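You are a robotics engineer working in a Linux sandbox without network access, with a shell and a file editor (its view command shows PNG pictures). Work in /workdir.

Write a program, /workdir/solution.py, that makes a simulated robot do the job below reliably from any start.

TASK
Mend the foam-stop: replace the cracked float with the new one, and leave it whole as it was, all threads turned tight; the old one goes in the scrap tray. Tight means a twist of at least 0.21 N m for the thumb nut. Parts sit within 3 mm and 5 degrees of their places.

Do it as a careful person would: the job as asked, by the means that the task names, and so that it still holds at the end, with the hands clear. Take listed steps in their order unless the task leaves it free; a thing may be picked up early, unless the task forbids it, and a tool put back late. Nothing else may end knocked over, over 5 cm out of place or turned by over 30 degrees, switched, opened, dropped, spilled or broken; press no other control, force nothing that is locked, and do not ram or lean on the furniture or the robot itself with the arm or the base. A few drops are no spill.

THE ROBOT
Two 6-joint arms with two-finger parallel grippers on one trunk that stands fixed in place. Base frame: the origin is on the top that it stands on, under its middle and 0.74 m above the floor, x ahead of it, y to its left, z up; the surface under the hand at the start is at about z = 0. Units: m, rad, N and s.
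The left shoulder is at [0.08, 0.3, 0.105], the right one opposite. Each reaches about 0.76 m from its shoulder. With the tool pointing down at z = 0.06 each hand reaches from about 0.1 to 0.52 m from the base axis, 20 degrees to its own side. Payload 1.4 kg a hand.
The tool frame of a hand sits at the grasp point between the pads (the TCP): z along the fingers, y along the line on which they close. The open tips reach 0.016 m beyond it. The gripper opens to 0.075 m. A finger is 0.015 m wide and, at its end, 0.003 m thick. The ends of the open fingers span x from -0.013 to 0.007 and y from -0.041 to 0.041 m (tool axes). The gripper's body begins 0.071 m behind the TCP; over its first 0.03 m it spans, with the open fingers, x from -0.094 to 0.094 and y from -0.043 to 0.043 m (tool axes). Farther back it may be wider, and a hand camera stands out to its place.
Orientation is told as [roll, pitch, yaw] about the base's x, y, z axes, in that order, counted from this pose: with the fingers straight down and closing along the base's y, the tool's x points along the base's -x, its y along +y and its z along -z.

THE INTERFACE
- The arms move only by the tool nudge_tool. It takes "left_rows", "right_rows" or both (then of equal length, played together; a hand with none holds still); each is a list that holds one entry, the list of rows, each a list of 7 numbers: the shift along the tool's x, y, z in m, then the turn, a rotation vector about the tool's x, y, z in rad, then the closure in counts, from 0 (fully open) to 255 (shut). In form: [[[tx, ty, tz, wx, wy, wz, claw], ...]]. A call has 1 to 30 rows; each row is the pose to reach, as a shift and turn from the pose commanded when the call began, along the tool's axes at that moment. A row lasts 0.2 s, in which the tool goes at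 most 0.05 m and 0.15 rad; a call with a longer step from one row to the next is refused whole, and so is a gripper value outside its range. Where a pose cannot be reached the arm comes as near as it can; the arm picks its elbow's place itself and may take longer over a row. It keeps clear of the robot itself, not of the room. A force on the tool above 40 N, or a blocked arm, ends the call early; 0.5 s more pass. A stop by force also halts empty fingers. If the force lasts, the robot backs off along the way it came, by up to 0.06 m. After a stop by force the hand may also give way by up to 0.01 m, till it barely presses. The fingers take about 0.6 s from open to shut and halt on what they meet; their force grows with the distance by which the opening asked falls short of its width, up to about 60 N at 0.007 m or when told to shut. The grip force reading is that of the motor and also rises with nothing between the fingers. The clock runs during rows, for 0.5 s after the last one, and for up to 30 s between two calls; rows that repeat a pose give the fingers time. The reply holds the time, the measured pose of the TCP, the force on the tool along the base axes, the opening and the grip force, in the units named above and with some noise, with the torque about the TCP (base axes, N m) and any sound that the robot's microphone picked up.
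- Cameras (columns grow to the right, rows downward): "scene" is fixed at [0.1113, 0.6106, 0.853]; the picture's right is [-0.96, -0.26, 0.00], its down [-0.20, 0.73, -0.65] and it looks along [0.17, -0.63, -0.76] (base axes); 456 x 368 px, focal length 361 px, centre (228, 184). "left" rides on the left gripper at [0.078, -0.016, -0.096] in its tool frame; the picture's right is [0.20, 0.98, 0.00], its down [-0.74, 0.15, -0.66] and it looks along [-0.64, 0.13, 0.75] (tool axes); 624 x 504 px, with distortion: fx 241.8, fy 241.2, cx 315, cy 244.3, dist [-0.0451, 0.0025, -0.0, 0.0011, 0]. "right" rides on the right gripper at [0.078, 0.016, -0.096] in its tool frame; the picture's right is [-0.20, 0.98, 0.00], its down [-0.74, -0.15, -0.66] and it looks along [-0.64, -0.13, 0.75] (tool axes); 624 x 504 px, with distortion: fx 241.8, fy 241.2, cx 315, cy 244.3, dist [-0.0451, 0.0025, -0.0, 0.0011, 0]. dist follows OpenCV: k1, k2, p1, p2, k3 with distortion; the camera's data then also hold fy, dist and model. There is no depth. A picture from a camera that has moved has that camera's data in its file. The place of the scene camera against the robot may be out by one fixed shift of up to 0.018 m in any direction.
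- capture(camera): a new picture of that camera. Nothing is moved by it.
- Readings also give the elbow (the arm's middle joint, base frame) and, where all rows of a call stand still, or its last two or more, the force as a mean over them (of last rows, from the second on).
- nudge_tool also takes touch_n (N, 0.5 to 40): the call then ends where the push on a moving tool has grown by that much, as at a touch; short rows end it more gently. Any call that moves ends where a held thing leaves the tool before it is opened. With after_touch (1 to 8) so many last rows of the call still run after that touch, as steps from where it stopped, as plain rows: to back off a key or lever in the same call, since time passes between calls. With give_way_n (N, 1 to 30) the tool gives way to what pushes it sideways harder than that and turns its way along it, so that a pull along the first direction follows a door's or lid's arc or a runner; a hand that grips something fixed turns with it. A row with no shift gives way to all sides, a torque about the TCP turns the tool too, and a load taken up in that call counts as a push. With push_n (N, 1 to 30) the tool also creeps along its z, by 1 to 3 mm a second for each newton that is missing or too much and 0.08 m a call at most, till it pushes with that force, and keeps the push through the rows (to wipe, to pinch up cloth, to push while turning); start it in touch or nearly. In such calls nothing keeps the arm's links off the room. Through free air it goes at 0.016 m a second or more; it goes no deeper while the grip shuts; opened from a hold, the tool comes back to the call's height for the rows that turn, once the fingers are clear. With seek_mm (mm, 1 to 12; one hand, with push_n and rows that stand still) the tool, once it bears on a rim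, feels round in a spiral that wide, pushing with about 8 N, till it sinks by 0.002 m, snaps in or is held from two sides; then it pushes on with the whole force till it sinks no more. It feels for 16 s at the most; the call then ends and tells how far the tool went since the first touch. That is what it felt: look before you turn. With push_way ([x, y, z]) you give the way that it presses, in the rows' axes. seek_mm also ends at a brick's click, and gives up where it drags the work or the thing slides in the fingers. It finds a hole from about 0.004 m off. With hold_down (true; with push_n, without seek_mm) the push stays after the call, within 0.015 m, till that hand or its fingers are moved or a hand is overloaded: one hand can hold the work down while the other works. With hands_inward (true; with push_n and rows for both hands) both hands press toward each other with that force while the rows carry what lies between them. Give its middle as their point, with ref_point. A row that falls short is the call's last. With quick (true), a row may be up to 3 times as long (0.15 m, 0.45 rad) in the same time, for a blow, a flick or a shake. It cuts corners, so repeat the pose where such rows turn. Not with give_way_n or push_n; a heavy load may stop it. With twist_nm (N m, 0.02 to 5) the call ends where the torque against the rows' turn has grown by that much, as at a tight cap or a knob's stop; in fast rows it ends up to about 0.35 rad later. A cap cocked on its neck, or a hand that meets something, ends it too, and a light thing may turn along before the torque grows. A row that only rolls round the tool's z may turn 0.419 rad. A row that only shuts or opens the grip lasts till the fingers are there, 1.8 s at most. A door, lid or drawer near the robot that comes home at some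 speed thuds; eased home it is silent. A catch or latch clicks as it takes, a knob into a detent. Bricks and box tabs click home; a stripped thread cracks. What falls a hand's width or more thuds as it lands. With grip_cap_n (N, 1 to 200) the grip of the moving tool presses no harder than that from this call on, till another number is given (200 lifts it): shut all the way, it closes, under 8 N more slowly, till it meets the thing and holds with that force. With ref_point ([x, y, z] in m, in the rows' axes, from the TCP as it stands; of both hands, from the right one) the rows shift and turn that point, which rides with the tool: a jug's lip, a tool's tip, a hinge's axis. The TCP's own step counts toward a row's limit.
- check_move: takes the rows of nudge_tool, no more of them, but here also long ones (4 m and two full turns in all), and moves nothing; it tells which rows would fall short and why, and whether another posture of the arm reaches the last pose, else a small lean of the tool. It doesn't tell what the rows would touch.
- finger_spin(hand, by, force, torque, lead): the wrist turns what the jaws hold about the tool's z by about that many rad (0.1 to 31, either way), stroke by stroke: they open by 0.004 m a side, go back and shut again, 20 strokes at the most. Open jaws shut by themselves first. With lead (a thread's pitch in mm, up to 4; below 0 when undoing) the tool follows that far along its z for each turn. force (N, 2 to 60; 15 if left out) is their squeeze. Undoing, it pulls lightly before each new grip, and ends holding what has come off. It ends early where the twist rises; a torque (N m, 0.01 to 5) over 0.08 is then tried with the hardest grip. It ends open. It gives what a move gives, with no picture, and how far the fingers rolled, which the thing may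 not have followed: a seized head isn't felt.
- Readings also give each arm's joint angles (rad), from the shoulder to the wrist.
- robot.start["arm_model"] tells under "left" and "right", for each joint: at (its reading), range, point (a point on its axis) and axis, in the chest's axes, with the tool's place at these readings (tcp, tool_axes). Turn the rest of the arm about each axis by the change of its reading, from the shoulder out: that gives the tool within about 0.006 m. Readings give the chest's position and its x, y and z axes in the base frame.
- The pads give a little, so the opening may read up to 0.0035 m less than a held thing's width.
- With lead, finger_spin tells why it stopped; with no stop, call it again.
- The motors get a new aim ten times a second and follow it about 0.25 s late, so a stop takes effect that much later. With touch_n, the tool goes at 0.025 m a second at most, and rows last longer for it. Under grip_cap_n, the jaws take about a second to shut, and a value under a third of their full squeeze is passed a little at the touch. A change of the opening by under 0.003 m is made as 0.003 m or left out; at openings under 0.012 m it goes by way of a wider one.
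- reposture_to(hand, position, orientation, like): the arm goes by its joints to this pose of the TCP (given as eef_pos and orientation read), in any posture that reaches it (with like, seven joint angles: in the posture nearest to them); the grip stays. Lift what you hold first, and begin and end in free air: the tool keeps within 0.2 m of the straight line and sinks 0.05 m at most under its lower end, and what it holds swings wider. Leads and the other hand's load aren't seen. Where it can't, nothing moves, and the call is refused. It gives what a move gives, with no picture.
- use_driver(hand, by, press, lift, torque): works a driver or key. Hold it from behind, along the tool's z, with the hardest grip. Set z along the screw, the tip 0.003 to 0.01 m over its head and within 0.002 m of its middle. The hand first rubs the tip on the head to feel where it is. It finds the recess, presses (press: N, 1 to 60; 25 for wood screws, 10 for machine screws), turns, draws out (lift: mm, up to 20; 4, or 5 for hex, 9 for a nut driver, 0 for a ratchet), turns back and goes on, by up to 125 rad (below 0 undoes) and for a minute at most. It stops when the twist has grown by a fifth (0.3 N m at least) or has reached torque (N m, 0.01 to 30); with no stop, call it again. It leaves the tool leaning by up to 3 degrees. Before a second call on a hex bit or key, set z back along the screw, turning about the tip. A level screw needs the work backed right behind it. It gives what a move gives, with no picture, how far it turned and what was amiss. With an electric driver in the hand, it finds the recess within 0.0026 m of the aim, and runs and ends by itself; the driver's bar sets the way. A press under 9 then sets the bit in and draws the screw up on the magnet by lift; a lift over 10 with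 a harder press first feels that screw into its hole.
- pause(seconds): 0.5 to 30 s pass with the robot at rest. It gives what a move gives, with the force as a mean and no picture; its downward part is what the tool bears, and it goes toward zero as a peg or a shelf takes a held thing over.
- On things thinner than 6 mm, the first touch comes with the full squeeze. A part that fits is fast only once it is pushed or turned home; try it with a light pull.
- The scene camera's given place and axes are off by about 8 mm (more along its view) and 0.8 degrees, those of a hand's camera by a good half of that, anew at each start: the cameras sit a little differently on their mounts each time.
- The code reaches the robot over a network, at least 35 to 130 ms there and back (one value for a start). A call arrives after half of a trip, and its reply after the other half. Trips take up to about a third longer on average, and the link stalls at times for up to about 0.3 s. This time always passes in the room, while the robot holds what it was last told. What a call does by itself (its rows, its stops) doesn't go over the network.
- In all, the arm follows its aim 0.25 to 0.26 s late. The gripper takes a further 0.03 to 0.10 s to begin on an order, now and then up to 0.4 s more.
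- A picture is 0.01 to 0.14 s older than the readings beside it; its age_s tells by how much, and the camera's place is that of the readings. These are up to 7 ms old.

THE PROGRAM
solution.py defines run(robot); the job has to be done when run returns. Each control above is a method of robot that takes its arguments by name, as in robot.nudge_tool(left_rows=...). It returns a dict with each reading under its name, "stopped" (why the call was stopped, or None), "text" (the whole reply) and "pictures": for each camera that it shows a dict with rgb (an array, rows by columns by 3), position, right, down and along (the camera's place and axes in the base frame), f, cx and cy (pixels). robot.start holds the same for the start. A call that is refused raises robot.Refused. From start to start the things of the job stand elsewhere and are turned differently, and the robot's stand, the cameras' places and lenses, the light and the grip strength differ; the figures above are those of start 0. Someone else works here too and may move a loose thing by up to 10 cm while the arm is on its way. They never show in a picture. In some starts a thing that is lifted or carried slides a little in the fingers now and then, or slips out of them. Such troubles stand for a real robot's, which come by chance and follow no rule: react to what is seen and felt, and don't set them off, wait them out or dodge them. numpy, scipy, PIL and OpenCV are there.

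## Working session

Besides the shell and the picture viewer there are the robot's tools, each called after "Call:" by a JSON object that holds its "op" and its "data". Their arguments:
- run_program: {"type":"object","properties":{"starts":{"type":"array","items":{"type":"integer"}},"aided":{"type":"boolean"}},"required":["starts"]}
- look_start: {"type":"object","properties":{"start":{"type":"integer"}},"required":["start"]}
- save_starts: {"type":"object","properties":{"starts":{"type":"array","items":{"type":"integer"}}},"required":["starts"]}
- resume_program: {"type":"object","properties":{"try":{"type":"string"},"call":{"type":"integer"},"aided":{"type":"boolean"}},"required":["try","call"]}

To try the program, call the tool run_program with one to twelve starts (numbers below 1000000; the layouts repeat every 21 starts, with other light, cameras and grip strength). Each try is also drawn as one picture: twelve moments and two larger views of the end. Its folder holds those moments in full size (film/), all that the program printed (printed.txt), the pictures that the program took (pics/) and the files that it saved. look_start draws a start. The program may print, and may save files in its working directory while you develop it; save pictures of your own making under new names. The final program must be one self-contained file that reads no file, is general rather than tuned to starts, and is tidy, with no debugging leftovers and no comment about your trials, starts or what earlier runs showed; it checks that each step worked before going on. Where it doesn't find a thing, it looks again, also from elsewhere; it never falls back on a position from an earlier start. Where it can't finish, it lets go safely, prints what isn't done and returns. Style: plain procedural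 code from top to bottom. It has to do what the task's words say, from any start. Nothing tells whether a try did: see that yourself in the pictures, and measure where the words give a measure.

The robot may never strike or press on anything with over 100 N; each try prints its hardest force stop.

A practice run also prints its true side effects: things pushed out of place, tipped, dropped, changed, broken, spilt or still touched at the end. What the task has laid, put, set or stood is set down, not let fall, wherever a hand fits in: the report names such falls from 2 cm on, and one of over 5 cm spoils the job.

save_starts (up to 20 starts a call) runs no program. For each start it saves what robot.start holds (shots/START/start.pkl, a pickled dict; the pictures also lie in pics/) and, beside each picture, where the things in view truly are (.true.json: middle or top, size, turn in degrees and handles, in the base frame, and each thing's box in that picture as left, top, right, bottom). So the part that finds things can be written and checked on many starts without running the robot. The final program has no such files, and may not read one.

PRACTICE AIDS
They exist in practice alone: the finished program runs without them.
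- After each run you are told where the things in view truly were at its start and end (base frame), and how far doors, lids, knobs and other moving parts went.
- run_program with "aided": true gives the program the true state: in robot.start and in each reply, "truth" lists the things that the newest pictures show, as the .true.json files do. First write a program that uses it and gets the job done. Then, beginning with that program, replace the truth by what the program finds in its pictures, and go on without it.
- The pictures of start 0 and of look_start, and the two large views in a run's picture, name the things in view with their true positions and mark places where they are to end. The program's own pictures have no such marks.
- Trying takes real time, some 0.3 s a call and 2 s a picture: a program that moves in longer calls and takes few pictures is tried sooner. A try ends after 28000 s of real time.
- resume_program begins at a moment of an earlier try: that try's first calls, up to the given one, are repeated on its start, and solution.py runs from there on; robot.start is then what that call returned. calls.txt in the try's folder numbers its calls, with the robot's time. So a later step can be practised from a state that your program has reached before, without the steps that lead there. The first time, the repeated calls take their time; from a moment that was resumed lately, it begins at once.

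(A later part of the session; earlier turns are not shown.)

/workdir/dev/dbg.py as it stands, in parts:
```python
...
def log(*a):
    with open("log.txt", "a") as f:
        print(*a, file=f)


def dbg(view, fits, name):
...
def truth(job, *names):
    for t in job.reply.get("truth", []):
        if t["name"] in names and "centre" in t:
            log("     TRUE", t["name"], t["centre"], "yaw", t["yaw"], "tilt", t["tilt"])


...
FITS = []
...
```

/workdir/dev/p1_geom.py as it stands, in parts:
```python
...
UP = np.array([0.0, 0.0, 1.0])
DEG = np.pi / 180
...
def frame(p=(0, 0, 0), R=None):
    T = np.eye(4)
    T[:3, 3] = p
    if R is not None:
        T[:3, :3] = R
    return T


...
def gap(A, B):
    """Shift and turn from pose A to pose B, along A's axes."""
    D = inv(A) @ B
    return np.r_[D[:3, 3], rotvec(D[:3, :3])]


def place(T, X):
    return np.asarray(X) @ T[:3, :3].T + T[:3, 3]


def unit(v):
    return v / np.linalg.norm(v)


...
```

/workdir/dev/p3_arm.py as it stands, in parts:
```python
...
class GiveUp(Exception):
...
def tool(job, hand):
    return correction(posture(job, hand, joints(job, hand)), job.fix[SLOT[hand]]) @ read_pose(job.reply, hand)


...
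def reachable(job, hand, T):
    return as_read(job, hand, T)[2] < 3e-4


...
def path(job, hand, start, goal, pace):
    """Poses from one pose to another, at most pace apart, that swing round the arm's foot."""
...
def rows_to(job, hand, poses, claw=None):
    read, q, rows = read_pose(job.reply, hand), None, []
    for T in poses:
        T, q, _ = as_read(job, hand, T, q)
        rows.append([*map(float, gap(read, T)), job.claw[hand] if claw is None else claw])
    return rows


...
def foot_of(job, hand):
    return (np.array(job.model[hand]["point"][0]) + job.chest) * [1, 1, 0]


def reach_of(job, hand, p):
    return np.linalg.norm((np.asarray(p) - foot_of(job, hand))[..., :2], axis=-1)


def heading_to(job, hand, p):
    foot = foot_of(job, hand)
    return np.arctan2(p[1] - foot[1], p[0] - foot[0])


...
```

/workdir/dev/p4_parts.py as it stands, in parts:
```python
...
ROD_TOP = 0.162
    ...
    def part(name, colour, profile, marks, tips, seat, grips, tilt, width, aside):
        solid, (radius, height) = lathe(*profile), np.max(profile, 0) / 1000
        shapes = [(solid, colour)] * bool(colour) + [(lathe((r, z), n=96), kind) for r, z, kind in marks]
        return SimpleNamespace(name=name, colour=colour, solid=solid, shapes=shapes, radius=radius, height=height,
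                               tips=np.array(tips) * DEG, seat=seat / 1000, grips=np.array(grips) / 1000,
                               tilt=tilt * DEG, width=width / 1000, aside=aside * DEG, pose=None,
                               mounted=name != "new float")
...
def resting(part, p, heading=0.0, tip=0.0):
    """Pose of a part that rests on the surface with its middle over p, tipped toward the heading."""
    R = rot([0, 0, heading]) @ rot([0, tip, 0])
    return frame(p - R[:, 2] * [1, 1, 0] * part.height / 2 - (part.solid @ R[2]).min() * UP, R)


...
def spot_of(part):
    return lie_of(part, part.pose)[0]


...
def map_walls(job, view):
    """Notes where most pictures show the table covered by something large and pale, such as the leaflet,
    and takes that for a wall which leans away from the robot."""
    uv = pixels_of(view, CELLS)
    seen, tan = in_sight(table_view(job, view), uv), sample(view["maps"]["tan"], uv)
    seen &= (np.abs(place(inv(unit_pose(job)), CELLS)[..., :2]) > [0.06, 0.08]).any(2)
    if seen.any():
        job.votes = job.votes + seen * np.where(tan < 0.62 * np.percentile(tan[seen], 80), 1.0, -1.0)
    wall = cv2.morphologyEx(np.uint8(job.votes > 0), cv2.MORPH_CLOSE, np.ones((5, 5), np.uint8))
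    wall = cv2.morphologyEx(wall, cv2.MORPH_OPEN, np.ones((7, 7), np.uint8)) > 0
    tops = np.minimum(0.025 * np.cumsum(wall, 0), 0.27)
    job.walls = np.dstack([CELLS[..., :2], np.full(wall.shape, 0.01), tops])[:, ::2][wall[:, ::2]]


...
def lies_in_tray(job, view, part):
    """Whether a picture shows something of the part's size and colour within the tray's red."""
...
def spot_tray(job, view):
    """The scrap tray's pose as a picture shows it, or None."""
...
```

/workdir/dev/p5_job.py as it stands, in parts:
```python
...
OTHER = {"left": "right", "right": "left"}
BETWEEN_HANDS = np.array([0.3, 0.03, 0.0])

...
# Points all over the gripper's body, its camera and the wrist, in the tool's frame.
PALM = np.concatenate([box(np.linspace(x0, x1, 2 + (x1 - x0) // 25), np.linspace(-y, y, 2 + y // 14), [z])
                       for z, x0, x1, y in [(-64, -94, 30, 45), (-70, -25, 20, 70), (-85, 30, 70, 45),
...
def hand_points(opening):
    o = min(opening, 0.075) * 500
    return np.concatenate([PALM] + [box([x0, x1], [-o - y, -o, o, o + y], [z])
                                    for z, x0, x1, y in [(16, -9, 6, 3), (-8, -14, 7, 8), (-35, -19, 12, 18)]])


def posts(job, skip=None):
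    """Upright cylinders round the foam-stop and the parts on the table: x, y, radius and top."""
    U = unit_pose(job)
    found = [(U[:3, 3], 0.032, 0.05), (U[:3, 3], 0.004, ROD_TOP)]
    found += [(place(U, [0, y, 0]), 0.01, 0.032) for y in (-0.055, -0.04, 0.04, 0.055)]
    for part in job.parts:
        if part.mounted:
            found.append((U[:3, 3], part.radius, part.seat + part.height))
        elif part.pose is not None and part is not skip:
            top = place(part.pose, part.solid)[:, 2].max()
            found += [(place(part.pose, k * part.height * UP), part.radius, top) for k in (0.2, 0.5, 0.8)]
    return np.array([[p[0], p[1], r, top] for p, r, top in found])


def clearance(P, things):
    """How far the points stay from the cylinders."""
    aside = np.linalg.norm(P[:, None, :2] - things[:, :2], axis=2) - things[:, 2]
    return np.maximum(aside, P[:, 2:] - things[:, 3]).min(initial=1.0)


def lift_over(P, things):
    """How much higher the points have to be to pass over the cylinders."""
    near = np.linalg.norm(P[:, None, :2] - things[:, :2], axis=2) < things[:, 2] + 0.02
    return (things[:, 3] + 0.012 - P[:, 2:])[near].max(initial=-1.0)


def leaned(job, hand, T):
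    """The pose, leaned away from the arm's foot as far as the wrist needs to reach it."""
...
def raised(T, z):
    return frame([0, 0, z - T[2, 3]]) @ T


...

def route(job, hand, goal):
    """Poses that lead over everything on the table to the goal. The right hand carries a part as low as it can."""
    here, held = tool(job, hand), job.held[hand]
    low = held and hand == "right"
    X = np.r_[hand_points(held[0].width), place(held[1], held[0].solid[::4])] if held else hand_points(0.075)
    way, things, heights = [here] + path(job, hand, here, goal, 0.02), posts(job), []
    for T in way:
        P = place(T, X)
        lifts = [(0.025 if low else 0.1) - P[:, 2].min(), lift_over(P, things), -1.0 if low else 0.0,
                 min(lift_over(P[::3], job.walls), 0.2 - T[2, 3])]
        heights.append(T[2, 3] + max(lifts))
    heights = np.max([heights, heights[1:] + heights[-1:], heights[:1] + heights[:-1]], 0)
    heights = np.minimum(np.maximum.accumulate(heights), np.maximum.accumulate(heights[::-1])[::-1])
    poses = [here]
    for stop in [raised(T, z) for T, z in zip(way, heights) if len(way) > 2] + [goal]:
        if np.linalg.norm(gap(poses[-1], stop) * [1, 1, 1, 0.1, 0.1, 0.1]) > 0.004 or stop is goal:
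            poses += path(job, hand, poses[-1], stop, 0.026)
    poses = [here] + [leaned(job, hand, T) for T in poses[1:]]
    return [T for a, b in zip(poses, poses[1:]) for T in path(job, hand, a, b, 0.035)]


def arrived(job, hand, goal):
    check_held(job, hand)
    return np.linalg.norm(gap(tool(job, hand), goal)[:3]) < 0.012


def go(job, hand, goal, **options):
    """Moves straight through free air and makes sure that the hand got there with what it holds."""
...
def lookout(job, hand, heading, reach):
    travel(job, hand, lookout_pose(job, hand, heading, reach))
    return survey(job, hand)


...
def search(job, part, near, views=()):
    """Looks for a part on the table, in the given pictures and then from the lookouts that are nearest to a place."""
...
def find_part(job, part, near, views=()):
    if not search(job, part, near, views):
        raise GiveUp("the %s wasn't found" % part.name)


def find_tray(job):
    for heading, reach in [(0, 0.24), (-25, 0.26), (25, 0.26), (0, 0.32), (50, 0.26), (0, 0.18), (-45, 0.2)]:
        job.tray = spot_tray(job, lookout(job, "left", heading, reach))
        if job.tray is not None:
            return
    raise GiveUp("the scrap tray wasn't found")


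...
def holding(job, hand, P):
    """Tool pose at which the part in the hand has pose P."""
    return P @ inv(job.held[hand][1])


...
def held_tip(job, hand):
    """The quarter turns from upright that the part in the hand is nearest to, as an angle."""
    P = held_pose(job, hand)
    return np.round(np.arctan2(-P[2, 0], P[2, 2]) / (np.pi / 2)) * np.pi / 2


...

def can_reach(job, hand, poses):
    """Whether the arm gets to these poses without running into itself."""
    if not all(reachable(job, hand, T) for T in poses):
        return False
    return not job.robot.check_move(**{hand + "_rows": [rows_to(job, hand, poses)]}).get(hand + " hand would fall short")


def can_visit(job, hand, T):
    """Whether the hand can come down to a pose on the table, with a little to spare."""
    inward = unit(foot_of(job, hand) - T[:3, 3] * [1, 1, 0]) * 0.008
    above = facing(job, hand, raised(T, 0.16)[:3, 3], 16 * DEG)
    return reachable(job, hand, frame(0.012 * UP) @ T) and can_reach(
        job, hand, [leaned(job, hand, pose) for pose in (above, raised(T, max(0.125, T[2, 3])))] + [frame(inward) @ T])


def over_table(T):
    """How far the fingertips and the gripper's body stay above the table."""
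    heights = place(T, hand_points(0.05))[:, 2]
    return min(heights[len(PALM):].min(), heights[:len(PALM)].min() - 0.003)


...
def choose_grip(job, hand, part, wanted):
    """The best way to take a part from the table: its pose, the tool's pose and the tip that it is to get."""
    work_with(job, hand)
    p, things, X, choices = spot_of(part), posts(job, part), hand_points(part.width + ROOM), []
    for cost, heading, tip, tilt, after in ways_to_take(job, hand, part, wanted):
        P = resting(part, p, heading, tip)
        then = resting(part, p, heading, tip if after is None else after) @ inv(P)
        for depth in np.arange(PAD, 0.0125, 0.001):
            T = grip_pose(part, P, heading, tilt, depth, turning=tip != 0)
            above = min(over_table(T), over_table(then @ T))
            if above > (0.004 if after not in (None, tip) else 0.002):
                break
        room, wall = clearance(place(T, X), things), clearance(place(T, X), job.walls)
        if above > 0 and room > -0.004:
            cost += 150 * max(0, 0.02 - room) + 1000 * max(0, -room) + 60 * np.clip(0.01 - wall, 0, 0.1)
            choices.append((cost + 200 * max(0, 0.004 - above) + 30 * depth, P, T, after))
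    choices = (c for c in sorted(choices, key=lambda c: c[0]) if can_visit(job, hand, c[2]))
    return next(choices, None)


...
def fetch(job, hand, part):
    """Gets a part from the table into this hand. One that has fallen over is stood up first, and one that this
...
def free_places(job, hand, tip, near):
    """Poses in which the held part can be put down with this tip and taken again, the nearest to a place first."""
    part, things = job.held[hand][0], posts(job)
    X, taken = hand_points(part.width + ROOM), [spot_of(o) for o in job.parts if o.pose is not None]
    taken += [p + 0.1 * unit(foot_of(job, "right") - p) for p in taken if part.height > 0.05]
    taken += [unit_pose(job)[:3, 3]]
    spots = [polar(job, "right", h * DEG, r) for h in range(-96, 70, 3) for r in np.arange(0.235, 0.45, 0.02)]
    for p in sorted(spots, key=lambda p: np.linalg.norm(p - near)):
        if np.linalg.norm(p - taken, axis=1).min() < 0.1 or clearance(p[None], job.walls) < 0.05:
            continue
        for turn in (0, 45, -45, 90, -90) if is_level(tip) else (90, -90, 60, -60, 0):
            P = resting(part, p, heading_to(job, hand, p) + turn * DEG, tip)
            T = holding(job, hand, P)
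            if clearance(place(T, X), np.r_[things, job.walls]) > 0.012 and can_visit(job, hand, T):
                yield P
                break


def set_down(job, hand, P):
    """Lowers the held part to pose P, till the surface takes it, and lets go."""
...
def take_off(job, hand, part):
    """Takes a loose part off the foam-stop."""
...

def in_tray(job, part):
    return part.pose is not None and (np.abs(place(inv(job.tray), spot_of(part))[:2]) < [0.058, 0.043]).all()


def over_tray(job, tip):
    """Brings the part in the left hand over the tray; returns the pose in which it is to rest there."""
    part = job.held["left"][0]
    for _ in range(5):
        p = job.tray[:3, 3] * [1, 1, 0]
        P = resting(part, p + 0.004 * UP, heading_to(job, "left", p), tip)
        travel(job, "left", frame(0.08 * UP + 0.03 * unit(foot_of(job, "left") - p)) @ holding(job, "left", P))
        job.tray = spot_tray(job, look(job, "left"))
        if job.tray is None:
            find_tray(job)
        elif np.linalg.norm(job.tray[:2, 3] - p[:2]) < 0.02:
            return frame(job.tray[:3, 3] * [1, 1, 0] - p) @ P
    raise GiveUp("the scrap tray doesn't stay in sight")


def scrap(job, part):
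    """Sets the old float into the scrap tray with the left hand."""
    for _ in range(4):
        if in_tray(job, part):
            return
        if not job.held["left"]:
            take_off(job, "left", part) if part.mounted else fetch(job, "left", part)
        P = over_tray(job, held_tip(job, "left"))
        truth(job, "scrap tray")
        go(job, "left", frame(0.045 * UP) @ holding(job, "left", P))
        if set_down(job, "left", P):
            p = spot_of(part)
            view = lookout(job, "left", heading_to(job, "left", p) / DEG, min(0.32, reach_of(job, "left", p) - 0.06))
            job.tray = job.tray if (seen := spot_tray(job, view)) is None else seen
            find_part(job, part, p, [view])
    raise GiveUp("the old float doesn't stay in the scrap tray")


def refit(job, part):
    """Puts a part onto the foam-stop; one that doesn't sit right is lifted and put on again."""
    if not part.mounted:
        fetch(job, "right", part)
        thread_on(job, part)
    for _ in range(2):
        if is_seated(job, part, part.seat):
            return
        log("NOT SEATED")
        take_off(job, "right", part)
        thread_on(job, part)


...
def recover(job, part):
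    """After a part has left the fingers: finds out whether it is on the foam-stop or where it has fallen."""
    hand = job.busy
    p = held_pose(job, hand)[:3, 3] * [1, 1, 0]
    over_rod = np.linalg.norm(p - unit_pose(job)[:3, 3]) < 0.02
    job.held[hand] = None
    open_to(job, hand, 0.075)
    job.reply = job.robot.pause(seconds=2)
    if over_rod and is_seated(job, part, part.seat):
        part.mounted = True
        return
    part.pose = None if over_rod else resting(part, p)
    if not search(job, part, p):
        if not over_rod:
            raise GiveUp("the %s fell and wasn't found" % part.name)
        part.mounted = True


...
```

View /tmp/all.png

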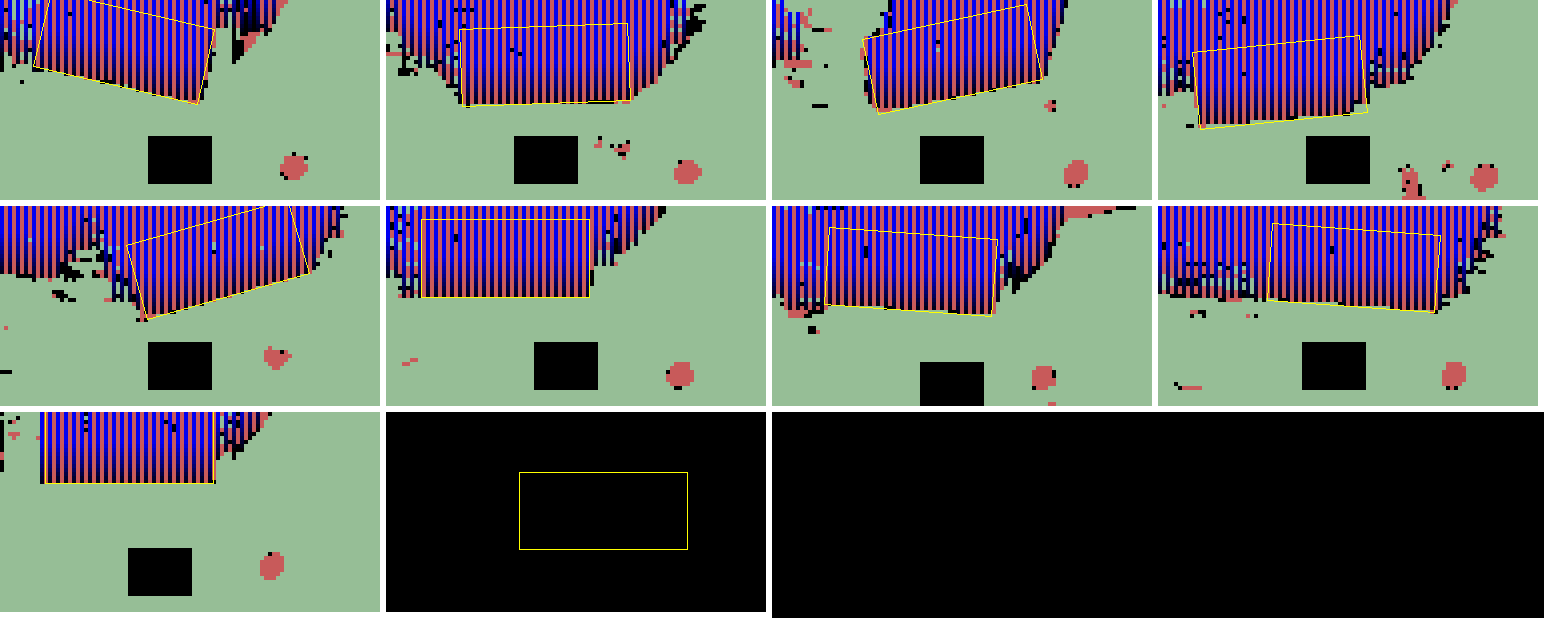

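```bash
cd /workdir/dev; python3 - <<'E'
s=open('p4_parts.py').read()
s=s.replace("1.0, -1.0)","1.0, -2.0)").replace("0.025 * np.cumsum","0.0275 * np.cumsum")
open('p4_parts.py','w').write(s)
s=open('p5_job.py').read()
s=s.replace("2 + (x1 - x0) // 25), np.linspace(-y, y, 2 + y // 14)","2 + (x1 - x0) // 17), np.linspace(-y, y, 2 + y // 9)")
s=s.replace("(U[:3, 3], 0.004, ROD_TOP)","(U[:3, 3], 0.016, ROD_TOP)").replace("0.01, 0.032) for y","0.012, 0.032) for y")
a=s.index("def route("); b=s.index("def arrived")
s=s[:a]+'''def safe_heights(job, hand, way):
    """For each pose the height at which the hand and its load pass over the things on the table, and by how much
    that is too low for the walls. The right hand carries a part as low as it can."""
    held, things, heights, short = job.held[hand], posts(job), [], 0.0
    low = held and hand == "right"
    X = np.r_[hand_points(held[0].width), place(held[1], held[0].solid[::4])] if held else hand_points(0.075)
    for T in way:
        P = place(T, X)
        lift = max((0.025 if low else 0.112) - P[:, 2].min(), lift_over(P, things), -1.0 if low else 0.0)
        wall = lift_over(P[::3], walls_near(job, T[:3, 3]))
        heights.append(T[2, 3] + max(lift, min(wall, 0.2 - T[2, 3])))
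        short = max(short, wall - lift)
    heights = np.max([heights, heights[1:] + heights[-1:], heights[:1] + heights[:-1]], 0)
    return np.minimum(np.maximum.accumulate(heights), np.maximum.accumulate(heights[::-1])[::-1]), short


def route(job, hand, goal):
    """Poses that lead over everything on the table to the goal, nearer to the arm's foot where a wall is in the way."""
    here, foot = tool(job, hand), foot_of(job, hand)
    inner = [frame(unit(foot - T[:3, 3] * [1, 1, 0]) * max(0.0, reach_of(job, hand, T[:3, 3]) - INNER[hand])) @ T
             for T in (here, goal)]
    ways = [[here] + through(job, hand, stops, 0.02) for stops in ([here, goal], [here, *inner, goal])]
    direct, round_about = (safe_heights(job, hand, way) for way in ways)
    way, heights = (ways[1], round_about[0]) if direct[1] > round_about[1] + 0.02 else (ways[0], direct[0])
    stops = [here]
    for T in [raised(T, z) for T, z in zip(way, heights) if len(ways[0]) > 2]:
        if np.linalg.norm(gap(stops[-1], T) * [1, 1, 1, 0.1, 0.1, 0.1]) > 0.004:
            stops.append(T)
    return through(job, hand, [here] + [leaned(job, hand, T) for T in through(job, hand, stops + [goal], 0.026)], 0.035)


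'''+s[b:]
s=s.replace('''def safe_heights''','''def through(job, hand, stops, pace):
    return [T for start, goal in zip(stops, stops[1:]) for T in path(job, hand, start, goal, pace)]


def safe_heights''')
s=s.replace('''def clearance(''','''def walls_near(job, p):
    return job.walls[np.linalg.norm(job.walls[:, :2] - p[:2], axis=1) < 0.2]


def clearance(''')
s=s.replace('''BETWEEN_HANDS =''','''INNER = {"left": 0.33, "right": 0.23}
BETWEEN_HANDS =''')
a=s.index("def can_reach("); b=s.index("def over_table")
s=s[:a]+'''def can_visit(job, hand, T):
    """Whether the hand can come down to a pose on the table, with a little to spare, without running into its arm."""
    inward = frame(unit(foot_of(job, hand) - T[:3, 3] * [1, 1, 0]) * 0.008)
    if not all(reachable(job, hand, shift @ T) for shift in (frame(0.012 * UP), inward)):
        return False
    above = path(job, hand, tool(job, hand), raised(T, max(0.13, T[2, 3])), 0.1)
    poses = [leaned(job, hand, pose) for pose in above[::-3][::-1] + [frame(0.04 * UP) @ T]] + [inward @ T]
    reply = job.robot.check_move(**{hand + "_rows": [rows_to(job, hand, poses)]})
    log("     check", T[:3, 3] * 1000, T[:3, 2], len(poses), reply["text"][:200])
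    return not reply.get(hand + " hand would fall short")


'''+s[b:]
s=s.replace("room, wall = clearance(place(T, X), things), clearance(place(T, X), job.walls)","room, wall = clearance(place(T, X), things), clearance(place(T, X[::2]), walls_near(job, p))")
s=s.replace("np.r_[things, job.walls]","np.r_[things, walls_near(job, p)]")
a=s.index("def in_tray"); b=s.index("def over_tray")
s=s[:a]+'''def in_tray(job, part):
    """Whether the left hand's camera sees the part in the tray."""
    p = job.tray[:3, 3]
    view = lookout(job, "left", heading_to(job, "left", p) / DEG, min(0.36, reach_of(job, "left", p) - 0.01))
    job.tray = spot_tray(job, view)
    if job.tray is None:
        view = find_tray(job)
    return lies_in_tray(job, view, part)


'''+s[b:]
s=s.replace('''        job.tray = spot_tray(job, lookout(job, "left", heading, reach))
        if job.tray is not None:
            return
''','''        view = lookout(job, "left", heading, reach)
        job.tray = spot_tray(job, view)
        if job.tray is not None:
            return view
''')
a=s.index("def scrap("); b=s.index("def refit(")
s=s[:a]+'''def scrap(job, part):
    """Sets the old float into the scrap tray with the left hand."""
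    for _ in range(5):
        if part.mounted:
            take_off(job, "left", part)
        elif not job.held["left"]:
            if in_tray(job, part):
                part.pose = None
                return
            find_part(job, part, spot_of(part))
            fetch(job, "left", part)
        P = over_tray(job, held_tip(job, "left"))
        truth(job, "scrap tray")
        go(job, "left", frame(0.045 * UP) @ holding(job, "left", P))
        set_down(job, "left", P)
    raise GiveUp("the old float doesn't stay in the scrap tray")


'''+s[b:]
s=s.replace('''    part.pose = None if over_rod else resting(part, p)
    if not search(job, part, p):''','''    part.pose = None if over_rod else resting(part, p)
    if part.name == "old float" and not over_rod and in_tray(job, part):
        return
    if not search(job, part, p):''')
open('p5_job.py','w').write(s)
E
cat >> dbg.py <<'E'


plain_look, WATCH = look, {}
def look(job, hand):
    view = plain_look(job, hand)
    for t in job.reply.get("truth", []):
        if "centre" in t and t["name"].split()[0] in ("leaflet", "cup", "scrap"):
            if np.abs(np.array(WATCH.setdefault(t["name"], t["centre"])) - t["centre"]).max() > 0.0025:
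                log("t=%.0f MOVED" % job.reply["t"], t["name"], WATCH[t["name"]], t["centre"])
                WATCH[t["name"]] = t["centre"]
    return view
E
cat > build.py <<'E'
import sys,re
args=[a for a in sys.argv[1:] if a.endswith('.py')]; opts=[a for a in sys.argv[1:] if not a.endswith('.py')]
out=open('/workdir/dev/p1_geom.py').read()
for f in ['p2_vis.py','p3_arm.py']+[a for a in args if a!='inject.py']:
    s=open('/workdir/dev/'+f).read(); out+=s.split('# ---- cut\n')[-1]
if 'final' in opts:
    out=''.join(l for l in out.splitlines(True) if not re.match(r'\s*((log|dbg|state|tr|truth|keep|extra|failed)\(|FITS\.|result\["dbg"\])',l))
else:
    out+='\n\n'+open('/workdir/dev/dbg.py').read()
    if 'inject.py' in args: out+='\n'+'\n'.join(opts)+'\n'+open('/workdir/dev/inject.py').read()
open('/workdir/solution.py','w').write(out); compile(out,'solution.py','exec')
E
cat > show.sh <<'E'
#!/bin/bash
# show.sh RUN START [pattern]
grep -E "${3:-GRIP|PUT|SHORT|LOST|found|seen|TWIST|NOT|MOVED|INJECT|Error|GiveUp|in tray}" /workdir/runs/$1_start$2/log.txt | cut -c1-${W:-150}
E
chmod +x show.sh; python3 build.py p4_parts.py p5_job.py
```

```text
(no output)
```

Call:
{"op": "run_program", "data": {"starts": [0,16,11,4], "aided": true}}

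```text
start 0: the program ran to its end; ended at 464 s after 286 calls; force stops 0; side effects: none; picture: runs/021_start0/film.png
truly, at the start (base frame, m): new float middle [0.405, -0.279, 0.02], turned 111.0 degrees; clear chamber middle [0.295, -0.152, 0.087], turned -90.0 degrees; chamber cover middle [0.295, -0.152, 0.136], turned -90.0 degrees; thumb nut middle [0.295, -0.152, 0.158], turned -90.0 degrees; cracked float middle [0.295, -0.152, 0.07], turned -90.0 degrees; scrap tray top [0.457, 0.327, 0.004], turned -115.0 degrees; scrap tray middle [0.457, 0.327, 0.015], turned -115.0 degrees; cup of pale blue paint middle [0.155, 0.128, 0.045], turned -78.0 degrees; leaflet middle [0.575, -0.016, 0.133], turned -103.0 degrees
truly, at the end (base frame, m): new float middle [0.294, -0.152, 0.07], turned 155.0 degrees; clear chamber middle [0.296, -0.152, 0.087], turned -90.0 degrees; chamber cover middle [0.296, -0.152, 0.136], turned -90.0 degrees; thumb nut middle [0.295, -0.152, 0.158], turned -70.0 degrees; cracked float middle [0.458, 0.33, 0.024], turned -23.0 degrees; scrap tray top [0.457, 0.327, 0.004], turned -115.0 degrees; scrap tray middle [0.457, 0.327, 0.015], turned -115.0 degrees; cup of pale blue paint middle [0.155, 0.128, 0.045], turned -78.0 degrees; leaflet middle [0.575, -0.016, 0.133], turned -103.0 degrees
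The new float is in, the thumb nut is tight and the old float is in the scrap tray.

start 16: the program ran to its end; ended at 521 s after 329 calls; force stops 0; side effects: none; picture: runs/021_start16/film.png
truly, at the start (base frame, m): new float middle [0.189, -0.253, 0.02], turned -115.0 degrees; clear chamber middle [0.245, -0.152, 0.087], turned -90.0 degrees; chamber cover middle [0.245, -0.152, 0.136], turned -90.0 degrees; thumb nut middle [0.245, -0.152, 0.158], turned -90.0 degrees; cracked float middle [0.245, -0.152, 0.07], turned -90.0 degrees; scrap tray top [0.423, 0.302, 0.004], turned -96.0 degrees; scrap tray middle [0.423, 0.302, 0.015], turned -96.0 degrees; leaflet middle [0.426, -0.248, 0.133], turned -93.0 degrees; cup of pale blue paint middle [0.105, 0.128, 0.045], turned -78.0 degrees
truly, at the end (base frame, m): new float middle [0.244, -0.152, 0.07], turned -66.0 degrees; clear chamber middle [0.245, -0.151, 0.087], turned -82.0 degrees; chamber cover middle [0.244, -0.152, 0.136], turned 54.0 degrees; thumb nut middle [0.245, -0.152, 0.158], turned -81.0 degrees; cracked float middle [0.431, 0.303, 0.024], turned -20.0 degrees; scrap tray top [0.423, 0.302, 0.004], turned -96.0 degrees; scrap tray middle [0.423, 0.302, 0.015], turned -96.0 degrees; leaflet middle [0.426, -0.248, 0.133], turned -93.0 degrees; cup of pale blue paint middle [0.105, 0.128, 0.045], turned -78.0 degrees
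The new float is in, the thumb nut is tight and the old float is in the scrap tray.

start 11: the program ran to its end; ended at 485 s after 305 calls; force stops 0; side effects: none; picture: runs/021_start11/film.png
truly, at the start (base frame, m): new float middle [0.259, -0.266, 0.02], turned 111.0 degrees; clear chamber middle [0.295, -0.152, 0.087], turned -90.0 degrees; chamber cover middle [0.295, -0.152, 0.136], turned -90.0 degrees; thumb nut middle [0.295, -0.152, 0.158], turned -90.0 degrees; cracked float middle [0.295, -0.152, 0.07], turned -90.0 degrees; scrap tray top [0.385, 0.231, 0.004], turned -109.0 degrees; scrap tray middle [0.385, 0.231, 0.015], turned -109.0 degrees; cup of pale blue paint middle [0.155, 0.128, 0.045], turned -78.0 degrees; leaflet middle [0.614, -0.012, 0.133], turned -92.0 degrees
truly, at the end (base frame, m): clear chamber middle [0.295, -0.152, 0.087], turned -92.0 degrees; chamber cover middle [0.295, -0.152, 0.136], turned -87.0 degrees; thumb nut middle [0.295, -0.152, 0.158], turned -38.0 degrees; cracked float middle [0.388, 0.232, 0.024], turned -39.0 degrees; scrap tray top [0.385, 0.231, 0.004], turned -109.0 degrees; scrap tray middle [0.385, 0.231, 0.015], turned -109.0 degrees; cup of pale blue paint middle [0.155, 0.128, 0.045], turned -78.0 degrees
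The new float is in, the thumb nut is tight and the old float is in the scrap tray.

start 4: the program ran to its end; ended at 473 s after 297 calls; force stops 0; side effects: none; picture: runs/021_start4/film.png
truly, at the start (base frame, m): new float middle [0.3, -0.364, 0.02], turned 73.0 degrees; clear chamber middle [0.295, -0.152, 0.087], turned -90.0 degrees; chamber cover middle [0.295, -0.152, 0.136], turned -90.0 degrees; thumb nut middle [0.295, -0.152, 0.158], turned -90.0 degrees; cracked float middle [0.295, -0.152, 0.07], turned -90.0 degrees; scrap tray top [0.354, 0.353, 0.004], turned -92.0 degrees; scrap tray middle [0.354, 0.353, 0.015], turned -92.0 degrees; leaflet middle [0.489, -0.011, 0.133], turned -84.0 degrees; cup of pale blue paint middle [0.155, 0.128, 0.045], turned -78.0 degrees
truly, at the end (base frame, m): new float middle [0.295, -0.152, 0.07], turned 90.0 degrees; clear chamber middle [0.295, -0.152, 0.087], turned -90.0 degrees; chamber cover middle [0.295, -0.152, 0.136], turned -89.0 degrees; thumb nut middle [0.295, -0.152, 0.158], turned -72.0 degrees; cracked float middle [0.354, 0.355, 0.024], turned -17.0 degrees; scrap tray top [0.354, 0.353, 0.004], turned -92.0 degrees; scrap tray middle [0.354, 0.353, 0.015], turned -92.0 degrees; cup of pale blue paint middle [0.155, 0.128, 0.045], turned -78.0 degrees; leaflet middle [0.489, -0.011, 0.133], turned -84.0 degrees
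The new float is in, the thumb nut is tight and the old float is in the scrap tray.
```

```bash
cd /workdir; ls; ls dev; wc -l dev/p*.py solution.py; ls runs | tail -20
```

```text
dev
pics
runs
shots
solution.py
start0
build.py
crop.py
dbg.py
ds.py
e1.py
e10.py
e2.py
e3.py
e4.py
e5.py
e6.py
e7.py
e8.py
e9.py
fitm.py
g1.py
g2.py
g3.py
g4.py
g5.py
g6.py
g7.py
h1.py
h2.py
h3.py
inject.py
k1.py
k2.py
k3.py
k4.py
kin.py
m1.py
m2.py
m3.py
mont.py
off.pkl
old
p1_geom.py
p2_vis.py
p3_arm.py
p4_parts.py
p5_job.py
sfm.py
show.sh
t1.py
t2.py
t3.py
vm.py
w1.py
w2.py
   109 dev/p1_geom.py
   213 dev/p2_vis.py
   299 dev/p3_arm.py
   265 dev/p4_parts.py
   781 dev/p5_job.py
  1737 solution.py
  3404 total
016_start11
016_start12
016_start14
016_start16
016_start2
016_start3
016_start4
016_start7
016_start9
017_start2
018_start0
019_start0
020_start0
020_start11
020_start16
020_start2
021_start0
021_start11
021_start16
021_start4
```

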